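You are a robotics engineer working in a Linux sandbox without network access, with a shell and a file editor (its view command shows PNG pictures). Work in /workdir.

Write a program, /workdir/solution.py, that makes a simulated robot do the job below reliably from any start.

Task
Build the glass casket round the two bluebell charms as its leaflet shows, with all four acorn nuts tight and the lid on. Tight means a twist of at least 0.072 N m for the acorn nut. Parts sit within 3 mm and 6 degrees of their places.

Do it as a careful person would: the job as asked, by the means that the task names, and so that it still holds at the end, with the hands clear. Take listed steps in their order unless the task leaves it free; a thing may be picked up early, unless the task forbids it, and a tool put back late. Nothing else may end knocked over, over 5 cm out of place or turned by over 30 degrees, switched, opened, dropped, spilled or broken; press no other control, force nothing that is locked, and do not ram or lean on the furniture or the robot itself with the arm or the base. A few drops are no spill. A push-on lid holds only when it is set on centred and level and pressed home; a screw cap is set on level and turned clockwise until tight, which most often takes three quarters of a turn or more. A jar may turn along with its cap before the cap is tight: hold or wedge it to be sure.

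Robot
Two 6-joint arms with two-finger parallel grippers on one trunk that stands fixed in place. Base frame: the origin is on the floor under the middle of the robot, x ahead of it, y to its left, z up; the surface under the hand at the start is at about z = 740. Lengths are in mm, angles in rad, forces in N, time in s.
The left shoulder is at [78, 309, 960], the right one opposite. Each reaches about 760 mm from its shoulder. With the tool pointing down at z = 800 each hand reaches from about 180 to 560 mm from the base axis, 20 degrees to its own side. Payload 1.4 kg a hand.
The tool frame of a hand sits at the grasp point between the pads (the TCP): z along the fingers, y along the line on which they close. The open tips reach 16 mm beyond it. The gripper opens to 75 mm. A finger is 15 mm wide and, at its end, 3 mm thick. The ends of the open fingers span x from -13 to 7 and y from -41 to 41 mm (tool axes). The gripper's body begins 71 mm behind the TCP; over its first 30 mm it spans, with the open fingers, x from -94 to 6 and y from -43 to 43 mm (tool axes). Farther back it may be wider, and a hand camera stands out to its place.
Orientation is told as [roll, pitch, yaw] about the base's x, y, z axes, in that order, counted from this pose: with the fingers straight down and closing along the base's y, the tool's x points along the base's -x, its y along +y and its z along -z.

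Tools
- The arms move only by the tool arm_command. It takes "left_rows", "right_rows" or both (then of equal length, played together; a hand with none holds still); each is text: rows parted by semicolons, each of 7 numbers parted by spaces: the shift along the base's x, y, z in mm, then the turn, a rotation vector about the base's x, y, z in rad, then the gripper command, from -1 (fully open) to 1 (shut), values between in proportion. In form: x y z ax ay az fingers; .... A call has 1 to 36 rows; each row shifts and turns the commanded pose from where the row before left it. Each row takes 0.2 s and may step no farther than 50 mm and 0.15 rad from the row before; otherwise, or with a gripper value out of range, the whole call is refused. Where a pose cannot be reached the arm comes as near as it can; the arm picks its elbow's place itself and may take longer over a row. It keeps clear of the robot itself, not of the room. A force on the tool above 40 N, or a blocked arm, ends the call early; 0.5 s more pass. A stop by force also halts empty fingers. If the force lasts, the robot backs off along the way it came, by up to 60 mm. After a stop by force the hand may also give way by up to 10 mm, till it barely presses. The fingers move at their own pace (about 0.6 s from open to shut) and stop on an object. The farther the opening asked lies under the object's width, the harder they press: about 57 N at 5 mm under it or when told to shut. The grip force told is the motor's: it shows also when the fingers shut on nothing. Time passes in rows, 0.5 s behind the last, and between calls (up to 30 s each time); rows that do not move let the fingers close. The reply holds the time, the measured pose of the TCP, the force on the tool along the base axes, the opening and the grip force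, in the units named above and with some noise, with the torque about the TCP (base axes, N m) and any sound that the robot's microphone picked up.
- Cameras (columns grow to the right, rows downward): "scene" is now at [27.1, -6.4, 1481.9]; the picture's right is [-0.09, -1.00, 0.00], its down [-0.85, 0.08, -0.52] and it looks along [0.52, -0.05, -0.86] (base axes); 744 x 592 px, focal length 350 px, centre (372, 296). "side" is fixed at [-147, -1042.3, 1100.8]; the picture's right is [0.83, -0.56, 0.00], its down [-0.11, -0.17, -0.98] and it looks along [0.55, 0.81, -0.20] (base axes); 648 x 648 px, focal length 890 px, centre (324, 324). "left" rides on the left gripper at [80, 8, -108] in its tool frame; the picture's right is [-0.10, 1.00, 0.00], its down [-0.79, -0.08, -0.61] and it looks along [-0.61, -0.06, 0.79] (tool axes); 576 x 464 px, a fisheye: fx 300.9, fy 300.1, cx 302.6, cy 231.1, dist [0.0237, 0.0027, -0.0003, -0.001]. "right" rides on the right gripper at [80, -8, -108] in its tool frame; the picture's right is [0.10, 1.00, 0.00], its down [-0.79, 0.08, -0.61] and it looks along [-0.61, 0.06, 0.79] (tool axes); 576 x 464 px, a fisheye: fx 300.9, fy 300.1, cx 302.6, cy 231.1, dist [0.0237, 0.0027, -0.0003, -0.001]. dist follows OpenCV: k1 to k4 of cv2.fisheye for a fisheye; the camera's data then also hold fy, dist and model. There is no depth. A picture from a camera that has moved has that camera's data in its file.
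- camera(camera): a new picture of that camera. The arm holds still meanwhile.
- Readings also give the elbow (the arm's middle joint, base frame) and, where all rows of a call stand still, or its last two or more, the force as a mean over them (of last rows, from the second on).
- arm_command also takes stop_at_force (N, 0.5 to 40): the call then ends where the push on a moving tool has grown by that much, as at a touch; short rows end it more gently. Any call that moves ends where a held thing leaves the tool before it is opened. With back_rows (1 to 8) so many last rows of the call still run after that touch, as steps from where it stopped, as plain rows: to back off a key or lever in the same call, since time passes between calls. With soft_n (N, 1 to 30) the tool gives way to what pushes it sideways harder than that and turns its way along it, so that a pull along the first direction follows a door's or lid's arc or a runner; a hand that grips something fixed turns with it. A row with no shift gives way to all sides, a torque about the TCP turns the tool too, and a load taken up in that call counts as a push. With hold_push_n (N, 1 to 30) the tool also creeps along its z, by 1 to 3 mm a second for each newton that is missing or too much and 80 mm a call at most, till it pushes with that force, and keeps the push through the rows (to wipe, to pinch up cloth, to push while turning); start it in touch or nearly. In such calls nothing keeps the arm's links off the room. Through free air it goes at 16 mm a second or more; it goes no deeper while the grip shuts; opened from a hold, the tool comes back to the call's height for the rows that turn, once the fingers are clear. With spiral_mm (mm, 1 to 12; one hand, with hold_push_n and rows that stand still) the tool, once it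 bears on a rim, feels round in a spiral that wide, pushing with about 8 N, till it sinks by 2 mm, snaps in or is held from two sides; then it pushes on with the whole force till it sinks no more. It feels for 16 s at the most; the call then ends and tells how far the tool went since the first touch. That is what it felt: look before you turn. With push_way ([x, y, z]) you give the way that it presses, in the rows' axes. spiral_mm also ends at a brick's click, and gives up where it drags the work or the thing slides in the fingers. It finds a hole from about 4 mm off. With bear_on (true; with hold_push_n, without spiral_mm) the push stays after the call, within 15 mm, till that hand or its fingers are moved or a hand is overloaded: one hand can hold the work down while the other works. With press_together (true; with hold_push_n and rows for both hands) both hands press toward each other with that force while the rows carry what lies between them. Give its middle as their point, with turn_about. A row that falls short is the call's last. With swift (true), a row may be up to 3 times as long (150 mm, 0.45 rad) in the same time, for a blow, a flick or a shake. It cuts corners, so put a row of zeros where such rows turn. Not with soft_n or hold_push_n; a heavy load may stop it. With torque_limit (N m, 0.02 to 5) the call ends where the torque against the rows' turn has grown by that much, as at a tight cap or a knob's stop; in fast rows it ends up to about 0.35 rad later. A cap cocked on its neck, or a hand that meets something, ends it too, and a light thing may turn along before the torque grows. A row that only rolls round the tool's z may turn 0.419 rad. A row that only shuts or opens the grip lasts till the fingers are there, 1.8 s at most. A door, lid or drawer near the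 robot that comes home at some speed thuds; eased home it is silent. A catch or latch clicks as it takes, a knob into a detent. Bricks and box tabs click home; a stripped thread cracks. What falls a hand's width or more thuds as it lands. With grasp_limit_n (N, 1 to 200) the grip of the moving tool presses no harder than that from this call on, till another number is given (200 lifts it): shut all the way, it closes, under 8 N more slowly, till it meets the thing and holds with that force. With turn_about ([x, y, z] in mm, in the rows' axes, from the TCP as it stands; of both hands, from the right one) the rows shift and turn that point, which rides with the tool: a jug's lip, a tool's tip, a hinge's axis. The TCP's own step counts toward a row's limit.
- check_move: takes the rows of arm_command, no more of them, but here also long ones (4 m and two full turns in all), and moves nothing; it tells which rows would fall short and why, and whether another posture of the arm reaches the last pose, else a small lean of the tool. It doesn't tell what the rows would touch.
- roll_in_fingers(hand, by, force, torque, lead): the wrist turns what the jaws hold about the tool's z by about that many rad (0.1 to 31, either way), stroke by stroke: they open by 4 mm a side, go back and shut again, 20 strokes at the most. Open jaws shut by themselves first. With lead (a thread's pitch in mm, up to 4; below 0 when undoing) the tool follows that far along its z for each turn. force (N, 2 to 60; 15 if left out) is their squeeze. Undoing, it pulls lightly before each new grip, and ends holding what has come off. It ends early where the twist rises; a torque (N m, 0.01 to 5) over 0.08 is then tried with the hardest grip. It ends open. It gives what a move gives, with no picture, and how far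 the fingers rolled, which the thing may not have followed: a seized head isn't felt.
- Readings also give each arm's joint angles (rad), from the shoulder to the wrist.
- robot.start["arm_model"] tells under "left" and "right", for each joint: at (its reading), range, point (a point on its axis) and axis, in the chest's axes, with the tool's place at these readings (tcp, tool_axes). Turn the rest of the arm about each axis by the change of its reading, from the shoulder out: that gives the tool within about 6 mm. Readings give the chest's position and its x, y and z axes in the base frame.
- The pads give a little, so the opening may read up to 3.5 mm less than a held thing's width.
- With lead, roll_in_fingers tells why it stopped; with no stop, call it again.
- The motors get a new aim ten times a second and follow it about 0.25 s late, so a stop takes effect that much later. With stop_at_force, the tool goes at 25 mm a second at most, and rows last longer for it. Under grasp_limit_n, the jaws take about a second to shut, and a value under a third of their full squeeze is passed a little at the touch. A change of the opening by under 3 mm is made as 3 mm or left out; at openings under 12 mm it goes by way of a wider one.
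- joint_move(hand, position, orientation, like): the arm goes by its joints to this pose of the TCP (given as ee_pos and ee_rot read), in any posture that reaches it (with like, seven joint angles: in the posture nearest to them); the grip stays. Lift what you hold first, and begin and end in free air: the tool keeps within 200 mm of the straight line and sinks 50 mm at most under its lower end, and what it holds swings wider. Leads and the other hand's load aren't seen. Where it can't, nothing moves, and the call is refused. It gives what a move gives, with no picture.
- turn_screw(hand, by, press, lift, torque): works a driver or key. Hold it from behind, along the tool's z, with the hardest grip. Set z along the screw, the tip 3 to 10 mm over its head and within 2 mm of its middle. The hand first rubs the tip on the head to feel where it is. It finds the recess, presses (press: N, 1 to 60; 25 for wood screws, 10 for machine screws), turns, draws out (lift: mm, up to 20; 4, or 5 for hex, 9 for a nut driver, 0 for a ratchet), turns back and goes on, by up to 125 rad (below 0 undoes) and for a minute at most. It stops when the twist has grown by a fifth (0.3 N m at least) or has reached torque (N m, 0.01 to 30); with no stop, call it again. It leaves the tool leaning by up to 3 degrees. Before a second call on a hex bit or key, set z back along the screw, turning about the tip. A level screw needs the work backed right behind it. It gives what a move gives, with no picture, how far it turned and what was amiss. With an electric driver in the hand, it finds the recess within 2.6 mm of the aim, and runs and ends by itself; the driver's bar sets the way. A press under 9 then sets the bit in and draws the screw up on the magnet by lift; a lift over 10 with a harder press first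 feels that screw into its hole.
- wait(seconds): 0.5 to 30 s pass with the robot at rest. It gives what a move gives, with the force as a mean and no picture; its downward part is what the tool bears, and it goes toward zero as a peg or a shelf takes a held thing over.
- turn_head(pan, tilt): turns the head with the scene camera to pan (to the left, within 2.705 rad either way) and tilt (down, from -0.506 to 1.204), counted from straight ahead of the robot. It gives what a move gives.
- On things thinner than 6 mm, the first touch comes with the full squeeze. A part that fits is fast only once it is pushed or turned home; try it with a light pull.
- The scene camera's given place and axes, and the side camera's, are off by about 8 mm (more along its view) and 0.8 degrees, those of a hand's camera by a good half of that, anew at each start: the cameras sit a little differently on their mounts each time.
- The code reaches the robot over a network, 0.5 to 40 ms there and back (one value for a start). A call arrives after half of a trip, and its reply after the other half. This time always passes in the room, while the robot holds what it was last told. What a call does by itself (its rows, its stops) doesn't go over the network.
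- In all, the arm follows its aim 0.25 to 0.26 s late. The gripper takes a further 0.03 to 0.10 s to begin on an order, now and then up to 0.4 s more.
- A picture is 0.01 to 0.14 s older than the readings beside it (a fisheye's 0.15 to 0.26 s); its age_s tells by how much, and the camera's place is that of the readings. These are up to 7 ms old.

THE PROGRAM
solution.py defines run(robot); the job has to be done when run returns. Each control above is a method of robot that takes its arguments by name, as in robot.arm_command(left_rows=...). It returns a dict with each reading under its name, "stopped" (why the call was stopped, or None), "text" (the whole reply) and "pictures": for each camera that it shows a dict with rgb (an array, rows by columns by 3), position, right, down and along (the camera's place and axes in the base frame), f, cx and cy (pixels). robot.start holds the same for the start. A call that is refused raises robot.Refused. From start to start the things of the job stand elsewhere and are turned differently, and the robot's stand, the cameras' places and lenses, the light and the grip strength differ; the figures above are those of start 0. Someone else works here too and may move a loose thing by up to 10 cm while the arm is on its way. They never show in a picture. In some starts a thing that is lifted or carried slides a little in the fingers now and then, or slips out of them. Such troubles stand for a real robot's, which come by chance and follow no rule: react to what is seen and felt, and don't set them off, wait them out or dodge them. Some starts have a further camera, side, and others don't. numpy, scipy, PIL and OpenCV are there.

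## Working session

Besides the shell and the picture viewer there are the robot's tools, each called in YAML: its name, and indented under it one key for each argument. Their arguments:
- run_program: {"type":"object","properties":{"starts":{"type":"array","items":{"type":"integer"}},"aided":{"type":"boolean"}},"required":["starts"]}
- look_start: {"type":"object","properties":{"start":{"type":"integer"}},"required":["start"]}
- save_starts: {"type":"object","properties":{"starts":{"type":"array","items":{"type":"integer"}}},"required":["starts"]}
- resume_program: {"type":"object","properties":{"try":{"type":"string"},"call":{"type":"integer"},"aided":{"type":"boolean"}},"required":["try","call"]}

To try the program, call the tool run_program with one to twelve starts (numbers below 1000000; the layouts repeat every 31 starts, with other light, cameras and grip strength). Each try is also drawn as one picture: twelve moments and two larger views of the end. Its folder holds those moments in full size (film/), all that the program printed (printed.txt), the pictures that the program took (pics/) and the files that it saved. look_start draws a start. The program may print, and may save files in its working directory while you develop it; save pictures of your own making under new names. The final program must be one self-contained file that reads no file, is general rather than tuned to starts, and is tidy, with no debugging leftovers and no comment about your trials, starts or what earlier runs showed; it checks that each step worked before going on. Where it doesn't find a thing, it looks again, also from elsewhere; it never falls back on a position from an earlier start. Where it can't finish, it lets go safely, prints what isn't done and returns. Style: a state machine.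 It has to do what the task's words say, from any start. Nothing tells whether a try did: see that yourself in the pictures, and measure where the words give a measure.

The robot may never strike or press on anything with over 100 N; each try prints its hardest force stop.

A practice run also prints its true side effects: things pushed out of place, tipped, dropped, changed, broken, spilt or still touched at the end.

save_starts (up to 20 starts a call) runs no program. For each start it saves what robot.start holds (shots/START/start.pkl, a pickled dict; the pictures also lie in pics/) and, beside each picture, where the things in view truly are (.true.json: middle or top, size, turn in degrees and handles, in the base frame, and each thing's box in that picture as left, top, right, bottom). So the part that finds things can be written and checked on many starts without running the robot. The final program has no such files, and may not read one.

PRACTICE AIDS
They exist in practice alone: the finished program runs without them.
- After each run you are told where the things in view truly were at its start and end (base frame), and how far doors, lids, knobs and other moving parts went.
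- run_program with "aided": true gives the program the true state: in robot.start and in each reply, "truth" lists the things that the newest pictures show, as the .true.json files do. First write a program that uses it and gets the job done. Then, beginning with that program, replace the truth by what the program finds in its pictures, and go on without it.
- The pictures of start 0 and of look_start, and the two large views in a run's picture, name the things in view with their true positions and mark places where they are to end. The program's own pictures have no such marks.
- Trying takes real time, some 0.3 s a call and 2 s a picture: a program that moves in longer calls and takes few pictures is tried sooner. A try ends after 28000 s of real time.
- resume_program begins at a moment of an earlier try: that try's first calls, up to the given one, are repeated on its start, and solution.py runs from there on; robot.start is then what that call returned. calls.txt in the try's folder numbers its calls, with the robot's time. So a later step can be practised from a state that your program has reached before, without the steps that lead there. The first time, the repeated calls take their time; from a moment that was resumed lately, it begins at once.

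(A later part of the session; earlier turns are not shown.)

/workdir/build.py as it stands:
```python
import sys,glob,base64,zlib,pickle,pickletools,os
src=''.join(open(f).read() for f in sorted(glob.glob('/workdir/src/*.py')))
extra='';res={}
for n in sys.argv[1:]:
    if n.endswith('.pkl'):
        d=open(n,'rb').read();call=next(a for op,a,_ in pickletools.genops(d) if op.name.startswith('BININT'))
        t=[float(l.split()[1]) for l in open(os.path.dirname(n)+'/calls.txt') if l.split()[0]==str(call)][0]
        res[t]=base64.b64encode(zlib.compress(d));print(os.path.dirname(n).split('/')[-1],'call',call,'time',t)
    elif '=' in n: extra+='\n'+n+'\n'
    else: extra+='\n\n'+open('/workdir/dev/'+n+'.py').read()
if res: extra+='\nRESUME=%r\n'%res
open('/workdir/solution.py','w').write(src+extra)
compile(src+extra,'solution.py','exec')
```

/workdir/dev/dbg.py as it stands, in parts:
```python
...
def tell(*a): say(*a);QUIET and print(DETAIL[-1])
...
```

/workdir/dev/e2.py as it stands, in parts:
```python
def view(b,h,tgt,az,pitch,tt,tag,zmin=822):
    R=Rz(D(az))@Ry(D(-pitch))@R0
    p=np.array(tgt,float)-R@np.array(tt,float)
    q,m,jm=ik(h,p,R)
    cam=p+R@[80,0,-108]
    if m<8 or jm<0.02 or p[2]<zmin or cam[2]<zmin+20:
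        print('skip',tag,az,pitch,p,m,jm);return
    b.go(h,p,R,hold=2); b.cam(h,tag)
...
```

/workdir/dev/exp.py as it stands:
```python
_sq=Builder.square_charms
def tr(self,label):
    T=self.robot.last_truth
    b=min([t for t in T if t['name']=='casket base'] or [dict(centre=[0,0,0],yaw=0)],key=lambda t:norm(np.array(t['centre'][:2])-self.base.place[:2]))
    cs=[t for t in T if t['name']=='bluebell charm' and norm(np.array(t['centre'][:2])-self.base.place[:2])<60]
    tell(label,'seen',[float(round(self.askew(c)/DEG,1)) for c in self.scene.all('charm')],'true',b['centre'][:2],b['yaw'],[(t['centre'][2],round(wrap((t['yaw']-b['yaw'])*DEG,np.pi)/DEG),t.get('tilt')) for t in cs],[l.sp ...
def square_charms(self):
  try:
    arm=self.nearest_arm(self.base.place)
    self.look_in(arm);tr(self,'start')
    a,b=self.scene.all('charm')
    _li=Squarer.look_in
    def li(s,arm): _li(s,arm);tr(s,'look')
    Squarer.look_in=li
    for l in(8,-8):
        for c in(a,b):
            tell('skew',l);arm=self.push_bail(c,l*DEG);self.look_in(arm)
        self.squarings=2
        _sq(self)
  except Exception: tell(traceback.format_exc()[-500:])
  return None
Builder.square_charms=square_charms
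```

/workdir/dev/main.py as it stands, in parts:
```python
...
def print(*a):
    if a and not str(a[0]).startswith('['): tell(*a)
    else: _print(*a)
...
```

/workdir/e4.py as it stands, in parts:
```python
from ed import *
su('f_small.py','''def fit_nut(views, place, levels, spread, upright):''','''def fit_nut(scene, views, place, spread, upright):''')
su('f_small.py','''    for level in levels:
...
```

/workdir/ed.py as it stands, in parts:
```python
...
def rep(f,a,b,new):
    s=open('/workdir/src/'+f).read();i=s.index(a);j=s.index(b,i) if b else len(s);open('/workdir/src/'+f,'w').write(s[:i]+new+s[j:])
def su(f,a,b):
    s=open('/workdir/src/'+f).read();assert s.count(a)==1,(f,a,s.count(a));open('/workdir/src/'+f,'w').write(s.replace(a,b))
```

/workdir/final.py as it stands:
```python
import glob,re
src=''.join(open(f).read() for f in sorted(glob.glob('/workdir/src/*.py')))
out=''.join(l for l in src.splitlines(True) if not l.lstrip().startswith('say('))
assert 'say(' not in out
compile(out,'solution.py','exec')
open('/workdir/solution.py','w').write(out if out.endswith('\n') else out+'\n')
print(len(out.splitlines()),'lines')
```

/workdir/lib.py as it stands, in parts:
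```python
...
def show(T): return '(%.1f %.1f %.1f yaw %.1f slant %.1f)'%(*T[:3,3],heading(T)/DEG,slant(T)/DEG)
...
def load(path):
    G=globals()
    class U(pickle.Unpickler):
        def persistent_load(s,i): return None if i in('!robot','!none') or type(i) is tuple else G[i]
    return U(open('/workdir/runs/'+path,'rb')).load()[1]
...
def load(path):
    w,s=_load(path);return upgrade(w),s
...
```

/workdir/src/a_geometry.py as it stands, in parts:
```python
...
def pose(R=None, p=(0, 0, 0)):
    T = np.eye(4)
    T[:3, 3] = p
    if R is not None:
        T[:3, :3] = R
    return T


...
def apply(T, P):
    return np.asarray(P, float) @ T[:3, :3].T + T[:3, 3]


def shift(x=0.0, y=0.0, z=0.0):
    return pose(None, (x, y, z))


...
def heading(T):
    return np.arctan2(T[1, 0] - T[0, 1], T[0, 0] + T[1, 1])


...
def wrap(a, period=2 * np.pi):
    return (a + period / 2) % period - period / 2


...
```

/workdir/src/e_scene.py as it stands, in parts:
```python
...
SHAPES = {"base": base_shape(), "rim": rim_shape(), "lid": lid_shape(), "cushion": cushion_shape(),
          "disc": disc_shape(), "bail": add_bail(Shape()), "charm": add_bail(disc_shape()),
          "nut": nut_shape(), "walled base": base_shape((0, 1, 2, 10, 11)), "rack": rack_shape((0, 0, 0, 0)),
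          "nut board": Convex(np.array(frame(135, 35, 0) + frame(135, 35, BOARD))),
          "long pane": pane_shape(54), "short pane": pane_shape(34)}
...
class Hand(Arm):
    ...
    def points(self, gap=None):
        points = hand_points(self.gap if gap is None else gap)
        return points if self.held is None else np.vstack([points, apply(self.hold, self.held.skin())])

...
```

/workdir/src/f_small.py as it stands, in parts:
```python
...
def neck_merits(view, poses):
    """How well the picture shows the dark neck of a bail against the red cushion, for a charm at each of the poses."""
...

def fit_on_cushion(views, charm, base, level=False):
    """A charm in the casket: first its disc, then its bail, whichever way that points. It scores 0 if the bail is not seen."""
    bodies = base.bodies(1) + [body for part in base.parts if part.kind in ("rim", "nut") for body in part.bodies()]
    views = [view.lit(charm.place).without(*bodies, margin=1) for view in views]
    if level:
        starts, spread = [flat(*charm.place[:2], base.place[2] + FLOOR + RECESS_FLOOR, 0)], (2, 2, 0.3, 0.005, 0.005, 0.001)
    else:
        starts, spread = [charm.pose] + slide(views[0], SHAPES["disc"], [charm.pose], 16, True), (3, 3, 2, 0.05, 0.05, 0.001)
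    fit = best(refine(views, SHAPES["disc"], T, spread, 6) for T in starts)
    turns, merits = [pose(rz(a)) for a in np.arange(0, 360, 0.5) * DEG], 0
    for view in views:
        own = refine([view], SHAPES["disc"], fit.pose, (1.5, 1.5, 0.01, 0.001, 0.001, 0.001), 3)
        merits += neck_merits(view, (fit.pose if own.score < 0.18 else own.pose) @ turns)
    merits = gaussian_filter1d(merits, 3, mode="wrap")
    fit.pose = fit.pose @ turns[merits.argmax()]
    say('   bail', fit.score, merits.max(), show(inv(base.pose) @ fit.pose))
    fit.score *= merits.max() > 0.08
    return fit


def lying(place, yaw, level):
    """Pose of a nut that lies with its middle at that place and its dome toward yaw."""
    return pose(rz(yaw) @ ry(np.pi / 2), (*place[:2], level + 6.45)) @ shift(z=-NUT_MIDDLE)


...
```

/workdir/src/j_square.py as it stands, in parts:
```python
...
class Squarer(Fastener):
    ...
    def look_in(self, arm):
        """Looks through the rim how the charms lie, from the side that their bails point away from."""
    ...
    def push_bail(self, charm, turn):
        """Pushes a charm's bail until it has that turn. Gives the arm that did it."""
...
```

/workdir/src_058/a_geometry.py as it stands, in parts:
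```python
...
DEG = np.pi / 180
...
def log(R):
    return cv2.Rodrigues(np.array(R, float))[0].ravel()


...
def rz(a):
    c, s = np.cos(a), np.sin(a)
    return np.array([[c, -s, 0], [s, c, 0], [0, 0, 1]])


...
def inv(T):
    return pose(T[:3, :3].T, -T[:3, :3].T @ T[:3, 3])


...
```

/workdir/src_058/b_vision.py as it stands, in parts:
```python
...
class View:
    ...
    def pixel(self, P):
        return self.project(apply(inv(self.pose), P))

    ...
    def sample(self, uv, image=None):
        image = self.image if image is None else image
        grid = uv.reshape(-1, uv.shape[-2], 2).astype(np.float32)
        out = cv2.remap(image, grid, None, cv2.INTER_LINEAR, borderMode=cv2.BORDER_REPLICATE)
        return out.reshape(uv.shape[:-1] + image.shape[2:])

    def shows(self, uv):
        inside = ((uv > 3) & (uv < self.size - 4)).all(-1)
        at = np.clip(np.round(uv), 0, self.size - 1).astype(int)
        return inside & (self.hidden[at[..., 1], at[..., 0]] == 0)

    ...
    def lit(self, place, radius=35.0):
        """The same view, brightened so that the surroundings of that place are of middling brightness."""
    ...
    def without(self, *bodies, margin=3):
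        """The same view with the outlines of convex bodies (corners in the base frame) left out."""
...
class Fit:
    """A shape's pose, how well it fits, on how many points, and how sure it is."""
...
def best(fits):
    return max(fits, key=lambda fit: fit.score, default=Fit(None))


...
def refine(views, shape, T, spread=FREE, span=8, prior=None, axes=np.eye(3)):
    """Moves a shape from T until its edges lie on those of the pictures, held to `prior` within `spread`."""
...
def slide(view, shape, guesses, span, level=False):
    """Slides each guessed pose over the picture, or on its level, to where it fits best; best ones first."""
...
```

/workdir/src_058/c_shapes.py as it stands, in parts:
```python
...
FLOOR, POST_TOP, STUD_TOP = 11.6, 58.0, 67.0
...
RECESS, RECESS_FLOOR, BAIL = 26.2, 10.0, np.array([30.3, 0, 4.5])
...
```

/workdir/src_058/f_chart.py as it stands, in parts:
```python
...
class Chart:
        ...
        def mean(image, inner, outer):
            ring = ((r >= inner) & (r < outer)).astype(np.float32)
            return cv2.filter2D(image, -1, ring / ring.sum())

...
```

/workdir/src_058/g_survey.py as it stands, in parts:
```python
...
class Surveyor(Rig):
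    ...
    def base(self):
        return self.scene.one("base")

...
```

```bash
cd /workdir && export OMP_NUM_THREADS=1 && cat > e1.py <<'EOF'
from ed import *
rep('f_small.py','def fit_on_cushion(','def lying(','''def centre_on_brass(view, T):
    """A disc's pose T, shifted in its plane to where the picture shows its brass ring."""
    steps, angles = np.arange(-4, 4.01, 0.25), np.arange(48) * np.pi / 24
    middles, rays = np.array([(x, y, 7.75) for x in steps for y in steps]), np.c_[np.cos(angles), np.sin(angles), 0 * angles]
    uv = [view.pixel(apply(T, middles[:, None] + radius * rays)) for radius in (13.2, 15.8, 18.6)]
    inner, ring, outer = (np.log(view.sample(spots) + 8) @ (0, 1, -0.5) for spots in uv)
    merits = (np.clip(ring - np.maximum(inner, outer), -0.3, 0.3) * view.shows(uv[1])).mean(1)
    return refine([view], SHAPES["disc"], T @ shift(*middles[merits.argmax(), :2]), (1, 1, 0.01, 0.001, 0.001, 0.001), 2)


def fit_on_cushion(views, charm, base, level=False):
    """A charm in the casket: first its disc, then its bail, whichever way that points. It scores 0 if the bail is not seen."""
    bodies = base.bodies(1) + [body for part in base.parts if part.kind in ("rim", "nut") for body in part.bodies()]
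    views = [view.lit(charm.place).without(*bodies, margin=1) for view in views]
    if level:
        seat = base.pose @ shift(np.sign(base.parts[charm][0, 3]) * RECESS, 0, FLOOR + RECESS_FLOOR)
        discs = [centre_on_brass(view, seat) for view in views]
        fit = Fit(pose(seat[:3, :3], np.median([disc.pose[:3, 3] for disc in discs], axis=0)), best(discs).score)
    else:
        starts = [charm.pose] + slide(views[0], SHAPES["disc"], [charm.pose], 16, True)
        fit = best(refine(views, SHAPES["disc"], T, (3, 3, 2, 0.05, 0.05, 0.001), 6) for T in starts)
        discs = [centre_on_brass(view, fit.pose) for view in views]
    turns = [pose(rz(a)) for a in np.arange(0, 360, 0.5) * DEG]
    merits = sum(neck_merits(view, (fit.pose if disc.score < 0.18 else disc.pose) @ turns) for view, disc in zip(views, discs))
    merits = gaussian_filter1d(merits, 3, mode="wrap")
    fit.pose = fit.pose @ turns[merits.argmax()]
    say('   bail', fit.score, merits.max(), show(inv(base.pose) @ fit.pose))
    fit.score *= merits.max() > 0.08
    return fit


''')
EOF
cp src/f_small.py /tmp/f_small_old.py; python3 e1.py; sed -n '/^def fit_on_cushion/,/^def lying/p' src/f_small.py | tail -8; cat ed.py; head -20 lib.py; sed -n '/def square_charms/,/def fit_lid/p' src/k_builder.py
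cat > t7.py <<'EOF'
from lib import *
import lib,time
lib.say=lambda *a:None
class U(pickle.Unpickler):
    def persistent_load(s,i): return vars(lib)[i]
D=U(open('lookins.pkl','rb')).load()
R=[];t0=time.time()
for r,c,vs,b,out in D:
    for v in vs: v.image=cv2.GaussianBlur(v.rgb.astype(np.float32),(0,0),.6)
    for ch,ty in out:
        f=fit_on_cushion(vs,ch,b,True);S=inv(b.pose)@f.pose
        R.append((wrap(heading(S)-np.pi/2,np.pi)/DEG-ty,f.score,abs(S[0,3])-RECESS,S[1,3],np.sign(S[1,0])==np.sign(b.parts[ch][1,0])))
    for v in vs: v.image=None
R=np.array(R);print(len(R),time.time()-t0);print(np.percentile(R,[0,10,50,90,100],0))
EOF
python3 build.py dbg QUIET=True MAXSET=10 main >/dev/null; (python3 t7.py > /tmp/t7.txt 2>&1 &) ; sed -i '/bail_pinch/d' t2.py; timeout 200 python3 t2.py $(ls runs | grep ^055) 2>&1 | tail -25; cat /tmp/t7.txt
```

```text
    merits = gaussian_filter1d(merits, 3, mode="wrap")
    fit.pose = fit.pose @ turns[merits.argmax()]
    say('   bail', fit.score, merits.max(), show(inv(base.pose) @ fit.pose))
    fit.score *= merits.max() > 0.08
    return fit


def lying(place, yaw, level):
import re
def rep(f,a,b,new):
    s=open('/workdir/src/'+f).read();i=s.index(a);j=s.index(b,i) if b else len(s);open('/workdir/src/'+f,'w').write(s[:i]+new+s[j:])
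def su(f,a,b):
    s=open('/workdir/src/'+f).read();assert s.count(a)==1,(f,a,s.count(a));open('/workdir/src/'+f,'w').write(s.replace(a,b))
import glob,pickle,json,sys,os,time
for f in sorted(glob.glob('/workdir/src/*.py')): exec(compile(open(f).read(),f,'exec'))
np.set_printoptions(precision=2,suppress=True,linewidth=170)
from mont import montage
def show(T): return '(%.1f %.1f %.1f yaw %.1f slant %.1f)'%(*T[:3,3],heading(T)/DEG,slant(T)/DEG)
_logs={}
def logof(run):
    if run not in _logs: _logs[run]={e['index']:e for e in pickle.load(open(f'/workdir/runs/{run}/log.pkl','rb'))}
    return _logs[run]
def getview(run,i):
    e=logof(run)[i]
    if 'rgb' not in e['lens']: return oldview(run,i)
    v=View({**e['lens'],'rgb':cv2.imdecode(e['lens']['rgb'],1)});v.pose=e['pose'];v.e=e;v.gap=e['gap'];v.tool=e['tool'];v.index=i;v.arm=type("A",(),dict(held=None))
    v.things={}
    for k,T in e['things']: v.things.setdefault(k,[]).append(T)
    for s in gripper_solids(e['gap']): v.hide(apply(inv(e['mount']),s))
    return v
def dif(A,B):
    e=between(A,B);return '(%.2f %.2f %.2f | %.2f %.2f %.2f)'%(*e[:3],*e[3:]/DEG)
def bgr(v): return np.ascontiguousarray(v.rgb[...,::-1])
    def square_charms(self):
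        """The work on the nuts can jolt a charm askew. It is turned back before the lid goes on."""
        arm, leads = self.nearest_arm(self.base.place), {}
        while self.squarings < 8 and self.unseated("lid"):
            self.squarings += 1
            self.look_in(arm)
            charm = max(self.scene.all("charm"), key=lambda charm: abs(self.askew(charm)))
            askew = self.askew(charm)
            say('   askew', [round(self.askew(charm) / DEG, 1) for charm in self.scene.all("charm")])
            if abs(askew) < SQUARE:
                break
            # A push that has fallen short is made longer the next time.
            push = (charm, askew > 0)
            leads[push] = np.clip(leads[push] - 0.7 * askew, -0.12, 0.12) if push in leads else 0.0
            arm = self.push_bail(charm, leads[push])
        return "fit_lid"

    def fit_lid(self):
(1840, 1842, 1844) (26.6 -0.7 21.6 yaw -89.0 slant 0.0) 0.56 1.01
(1840, 1842, 1844) (-26.2 0.5 21.6 yaw -92.0 slant 0.0) 0.52 0.75
(1846, 1848, 1850) (26.9 -0.3 21.6 yaw -89.5 slant 0.0) 0.54 1.13
(1846, 1848, 1850) (-25.9 0.7 21.6 yaw -92.5 slant 0.0) 0.48 0.77
(1870, 1872, 1874) (26.2 -0.8 21.6 yaw -89.5 slant 0.0) 0.54 1.09
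(1870, 1872, 1874) (-27.0 0.5 21.6 yaw -92.5 slant 0.0) 0.53 0.76
188 410 [-0.96  0.67  0.58  5.    5.01  1.26]
198 362 [-0.5   0.49  0.62  5.    5.29  1.43]
199 228 [ 0.16  0.49  0.54  0.    3.29 -1.84]
199 228 [0.5  0.49 0.46 5.   3.15 1.2 ]
199 261 [ 1.15  0.49  0.28  0.    3.45 -1.19]
201 210 [-0.5   0.55  0.62  5.    3.81  0.73]
201 276 [-1.    0.61  0.55  5.    5.08  1.07]
201 358 [-0.5   0.65  0.6   7.    6.39  1.22]
201 424 [-0.5   0.59  0.63  0.    0.65 -1.2 ]
205 324 [-0.55  0.55  0.67  5.    5.65  0.89]
211 217 [0.5  0.58 0.53 5.   3.97 0.84]
212 348 [1.92 0.57 0.11 0.   0.28 0.99]
213 306 [0.89 0.5  0.33 0.   5.41 1.13]
43
[[0.   0.49 0.11 0.   0.22 0.01]
 [0.   0.51 0.41 0.   0.33 0.21]
 [0.5  0.57 0.58 0.   0.87 0.51]
 [1.01 0.62 0.67 0.   1.91 0.98]
 [1.92 0.69 0.75 0.   5.41 1.84]]
82 7.715683698654175
[[-2.5   0.45 -3.37 -0.96  1.  ]
 [-1.5   0.52 -1.58 -0.6   1.  ]
 [-0.    0.6  -0.03  0.27  1.  ]
 [ 1.    0.67  1.56  0.89  1.  ]
 [ 3.    0.8   3.97  1.65  1.  ]]
```

```bash
cd /workdir && export OMP_NUM_THREADS=1 && cat > t7.py <<'EOF'
from lib import *
import lib,time
lib.say=lambda *a:None
class U(pickle.Unpickler):
    def persistent_load(s,i): return vars(lib)[i]
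D=U(open('lookins.pkl','rb')).load()
print(RECESS)
for r,c,vs,b,out in D:
    for v in vs: v.image=cv2.GaussianBlur(v.rgb.astype(np.float32),(0,0),.6)
    bodies=b.bodies(1)+[body for part in b.parts if part.kind in('rim','nut') for body in part.bodies()]
    for ch,ty in out:
        f=fit_on_cushion(vs,ch,b,True);S=inv(b.pose)@f.pose
        if abs(abs(S[0,3])-RECESS)>1.7:
            seat = b.pose @ shift(np.sign(b.parts[ch][0, 3]) * RECESS, 0, FLOOR + RECESS_FLOOR)
            ds=[centre_on_brass(v.lit(ch.place).without(*bodies,margin=1),seat) for v in vs]
            print(r,c,round(ty),round(wrap(heading(S)-np.pi/2,np.pi)/DEG-ty,1),S[:2,3],[(tuple(map(float,(inv(seat)@d.pose)[:2,3].round(1))),round(float(d.score),2)) for d in ds],(inv(b.pose)@vs[1].pose)[:3,3].round(),b.parts[ch][:2,3])
    for v in vs: v.image=None
EOF
python3 t7.py; grep -n "cushion" src/c_shapes.py; grep -n "fit_on_cushion" -B12 -A14 src/k_builder.py | head -80
```

```text
26.2
062 641 13 -1.0 [23.95  0.02] [((-2.1, -0.4), 0.62), ((-2.3, 1.1), 0.39), ((-3.2, 0.0), 0.61)] [ 56. -13. 194.] [25.37 -0.3 ]
062 674 13 -1.0 [22.86  0.61] [((-3.3, 0.3), 0.58), ((-2.6, 1.5), 0.4), ((-3.4, 0.6), 0.44)] [ 52. -13. 197.] [25.62 -0.37]
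063 589 1 -1.5 [28.11  0.47] [((-0.5, -0.7), 0.61), ((1.9, 0.5), 0.59), ((2.0, 0.6), 0.61)] [-49. -17. 196.] [25.46  0.76]
065 653 6 -1.5 [24.27 -0.29] [((-2.1, -1.0), 0.49), ((-1.9, -0.3), 0.68), ((0.9, -0.1), 0.59)] [-56.  -6. 205.] [24.5  -0.15]
065 736 -7 -1.5 [28.28  1.19] [((2.9, -0.4), 0.64), ((2.1, 1.2), 0.47), ((1.9, 1.5), 0.53)] [ 54. -18. 197.] [27.72 -0.22]
065 801 0 0.0 [-22.83  -0.01] [((4.3, -0.4), 0.53), ((2.9, 0.5), 0.44), ((3.4, -0.0), 0.79)] [-53. -17. 194.] [-27.76   0.19]
065 801 0 -2.5 [30.17  0.03] [((4.1, -0.5), 0.6), ((2.8, 0.5), 0.53), ((4.0, 0.0), 0.59)] [-53. -17. 194.] [27.92 -0.33]
065 827 0 0.0 [-24.26   0.78] [((2.1, -0.1), 0.6), ((1.6, 0.8), 0.64), ((1.9, 0.9), 0.6)] [ 47. -25. 197.] [-26.61  -0.12]
065 827 -7 -1.0 [28.54  0.78] [((3.1, -0.3), 0.6), ((1.9, 0.8), 0.48), ((2.3, 1.2), 0.46)] [ 47. -25. 197.] [27.69 -0.49]
065 833 -7 -1.5 [28.38  1.07] [((2.0, 1.1), 0.47), ((2.6, -0.7), 0.6), ((2.2, 1.2), 0.44)] [ 49. -32. 199.] [28.57  0.  ]
065 859 -5 -1.5 [28.23  0.63] [((2.8, -0.2), 0.64), ((2.0, 0.6), 0.56), ((1.9, 1.3), 0.48)] [ 49. -27. 197.] [28.65 -0.04]
065 891 1 -1.0 [-24.45   0.87] [((2.0, 0.1), 0.6), ((1.2, 0.9), 0.64), ((1.7, 1.0), 0.6)] [ 46. -27. 198.] [-27.01   0.45]
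64:def cushion_shape():
```

```bash
cd /workdir && export OMP_NUM_THREADS=1 && cat > e1.py <<'EOF'
from ed import *
su('f_small.py','''    return refine([view], SHAPES["disc"], T @ shift(*middles[merits.argmax(), :2]), (1, 1, 0.01, 0.001, 0.001, 0.001), 2)
''','''    starts = (T @ shift(*middles[merits.argmax(), :2]), T)
    return best(refine([view], SHAPES["disc"], start, (1, 1, 0.01, 0.001, 0.001, 0.001), 2) for start in starts)
''')
su('f_small.py','''        fit = Fit(pose(seat[:3, :3], np.median([disc.pose[:3, 3] for disc in discs], axis=0)), best(discs).score)
''','''        offset = np.median([(inv(seat) @ disc.pose)[:2, 3] for disc in discs], axis=0)
        fit = Fit(seat @ shift(*np.clip(offset, -1.5, 1.5)), best(discs).score)
''')
EOF
python3 e1.py
cat > t7.py <<'EOF'
from lib import *
import lib,time
lib.say=lambda *a:None
class U(pickle.Unpickler):
    def persistent_load(s,i): return vars(lib)[i]
D=U(open('lookins.pkl','rb')).load()
R=[];t0=time.time()
for r,c,vs,b,out in D:
    for v in vs: v.image=cv2.GaussianBlur(v.rgb.astype(np.float32),(0,0),.6)
    for ch,ty in out:
        f=fit_on_cushion(vs,ch,b,True);S=inv(b.pose)@f.pose
        R.append((wrap(heading(S)-np.pi/2,np.pi)/DEG-ty,f.score,abs(S[0,3])-RECESS,S[1,3],np.sign(S[1,0])==np.sign(b.parts[ch][1,0])))
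    for v in vs: v.image=None
R=np.array(R);print(len(R),time.time()-t0,R[:,0].std());print(np.percentile(R,[0,10,50,90,100],0))
EOF
(python3 t7.py > /tmp/t7.txt 2>&1 &) ; timeout 200 python3 t2.py $(ls runs | grep ^055) 2>&1 | tail -10; cat /tmp/t7.txt; grep -n "fit_on_cushion" -B14 -A14 src/h_worker.py | head -80
```

```text
205 324 [-0.55  0.55  0.67  5.    5.65  0.89]
211 217 [0.5  0.58 0.53 5.   3.97 0.84]
212 348 [1.92 0.57 0.11 0.   0.28 0.99]
213 306 [1.39 0.5  0.33 0.   5.41 1.13]
43
[[0.   0.49 0.11 0.   0.22 0.01]
 [0.   0.51 0.41 0.   0.33 0.21]
 [0.5  0.57 0.58 0.   0.87 0.51]
 [1.04 0.62 0.67 0.   1.91 0.98]
 [1.92 0.69 0.75 0.   5.41 1.84]]
82 8.066287279129028 1.0554418343964678
[[-3.    0.48 -1.5  -0.96  1.  ]
 [-1.5   0.53 -1.5  -0.58  1.  ]
 [-0.    0.6  -0.06  0.22  1.  ]
 [ 1.    0.67  1.5   0.89  1.  ]
 [ 3.    0.8   1.5   1.5   1.  ]]
238-        views, roll = [], wrap(heading(arm.pose @ pose(DOWN)) - arm.azimuth(thing.place))
239-        for turn in (None, roll - 1.3 * np.sign(roll), roll / 2, -roll / 2):
240-            if turn is not None:
241-                arm.travel(arm.viewpoint(thing.middle, turn, distance=70))
242-            view = arm.look()
243-            # The rim hides too much of the base for that to be found.
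244-            if thing.kind == "rim" or sight(self, view, self.base, 12, 0.25) or sight(self, view, self.base, within=60):
245-                views.append(view)
246-            if len(views) == 2 + (thing.kind == "charm"):
247-                break
248-        if not views:
249-            raise Lost(self.base)
250-        for view in views if thing.kind != "rim" else ():
251-            register(view, self.base)
252:        fit = fit_on_cushion(views, thing, self.base) if thing.kind == "charm" else fit_in_casket(views, thing)
253-        say('   inspect', thing.kind, fit.score, fit.count, dif(self.base.parts[thing], inv(self.base.pose) @ fit.pose))
254-        if fit.score < 0.18:
255-            del self.base.parts[thing]
256-            raise Lost(thing)
257-        return inv(self.base.pose) @ fit.pose
258-
259-    def let_go(self, arm):
260-        """Lowers what the hand holds until it bears on something, and opens the hand."""
261-        drop = next((z for z in range(0, 300, 2) if arm.room(shift(z=-z) @ arm.pose) < 0), 0)
262-        press_down(arm, shift(z=-drop) @ arm.pose, 0)
263-        release(arm, arm.plan.grip.opening, 60)
264-
265-    def put_back(self, arm):
266-        """Returns the held part to where it can lie."""
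```

```bash
cd /workdir && export OMP_NUM_THREADS=1 && python3 - <<'EOF'
s=open('dev/exp.py').read()
s=s.replace('''    for l in(8,-8):
        for c in(a,b):
            tell('skew',l);arm=self.push_bail(c,l*DEG);self.look_in(arm)
''','''    for l in(9,):
        for c in(a,b):
            tell('skew',l);arm=self.push_bail(c,l*DEG);l=-l
''')
open('dev/exp.py','w').write(s)
EOF
python3 final.py; python3 lint.py | grep -v ^unused; python3 lint2.py; python3 build.py dbg runs/055_start199/ck_0560_fit_nuts.pkl QUIET=True MAXSET=0 'START_AT="square_charms"' exp main
```

```text
3550 lines
undefined traceback in step
set()
_solve 987 {'anchor'}
longest 153
055_start199 call 560 time 830.6
```

resume_program:
  try: "055_start199"
  call: 560
  aided: true

```text
start 199: the program ran to its end; ended at 1111 s after 174 calls; force stops 0; side effects: none; picture: runs/066_start199/film.png
truly, at the start (base frame, mm): casket base middle [639.0, 39.0, 773.0], turned -91.0 degrees; velvet cushion middle [515.0, 82.0, 746.0], turned -53.0 degrees; bluebell charm middle [447.0, -189.0, 746.0], turned 3.0 degrees; bluebell charm middle [442.0, -317.0, 754.0], turned 144.0 degrees; long pane middle [610.0, 239.0, 771.0], turned -102.0 degrees; short pane middle [563.0, 249.0, 771.0], turned -102.0 degrees; long pane middle [516.0, 259.0, 771.0], turned -102.0 degrees; short pane middle [469.0, 269.0, 771.0], turned -102.0 degrees; casket rim middle [602.0, -145.0, 759.0], turned -76.0 degrees; casket lid middle [423.0, -80.0, 753.0], turned 128.0 degrees; acorn nut middle [443.0, -228.0, 749.0], turned 90.0 degrees; acorn nut middle [389.0, -248.0, 747.0], turned 115.0 degrees; acorn nut middle [619.0, -316.0, 755.0], turned -113.0 degrees; acorn nut middle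 [526.0, -303.0, 755.0], turned -68.0 degrees; glass pearl middle [510.0, -495.0, 755.0], turned 0.0 degrees; faceted bead middle [510.0, -445.0, 758.0], turned 0.0 degrees
truly, at the end (base frame, mm): casket base middle [411.0, 5.0, 773.0], turned -91.0 degrees; velvet cushion middle [411.0, 6.0, 758.0], turned -91.0 degrees; bluebell charm middle [401.0, -20.0, 767.0], turned 88.0 degrees; bluebell charm middle [402.0, 32.0, 767.0], turned 89.0 degrees; long pane middle [448.0, 5.0, 775.0], turned 89.0 degrees; short pane middle [410.0, -51.0, 775.0], turned 179.0 degrees; long pane middle [374.0, 6.0, 775.0], turned -91.0 degrees; short pane middle [412.0, 63.0, 775.0], turned -1.0 degrees; casket rim middle [410.0, 6.0, 800.0], turned -91.0 degrees; casket lid middle [423.0, -408.0, 753.0], turned 104.0 degrees; acorn nut middle [443.0, -228.0, 749.0], turned 90.0 degrees; acorn nut middle [389.0, -248.0, 747.0], turned 115.0 degrees; acorn nut middle [618.0, -315.0, 754.0], turned 160.0 degrees; acorn nut middle [525.0, -304.0, 754.0], turned -159.0 degrees; rim board middle [602.0, -145.0, 748.0], turned -76.0 degrees; pane board middle [537.0, 255.0, 750.0], turned -102.0 degrees
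[568] start seen [-1.5, -0.5] true [412.0, 5.0] -91.0 [(767.0, -1, 0), (767.0, 1, 0)] []
[568] skew 9
[591] skew -9
[616] look seen [10.0, -10.5] true [412.0, 5.0] -91.0 [(767.0, 11, 0), (767.0, -9, 0)] []
[639] look seen [10.0, -4.5] true [412.0, 5.0] -91.0 [(767.0, 11, 0), (767.0, -2, 0)] []
[669] look seen [5.5, -4.5] true [412.0, 5.0] -91.0 [(767.0, 5, 0), (767.0, -2, 0)] []
[703] look seen [-0.5, -4.5] true [411.0, 5.0] -91.0 [(767.0, -1, 0), (767.0, -3, 0)] []
[734] look seen [-0.5, -0.5] true [411.0, 5.0] -91.0 [(767.0, -1, 0), (767.0, 0, 0)] []
[734] END None setbacks 0 tight 0 seated 8
```

```bash
cd /workdir && export OMP_NUM_THREADS=1 && python3 final.py && grep -c "say(" solution.py; cp solution.py /tmp/final_067.py
```

```text
3550 lines
0
```

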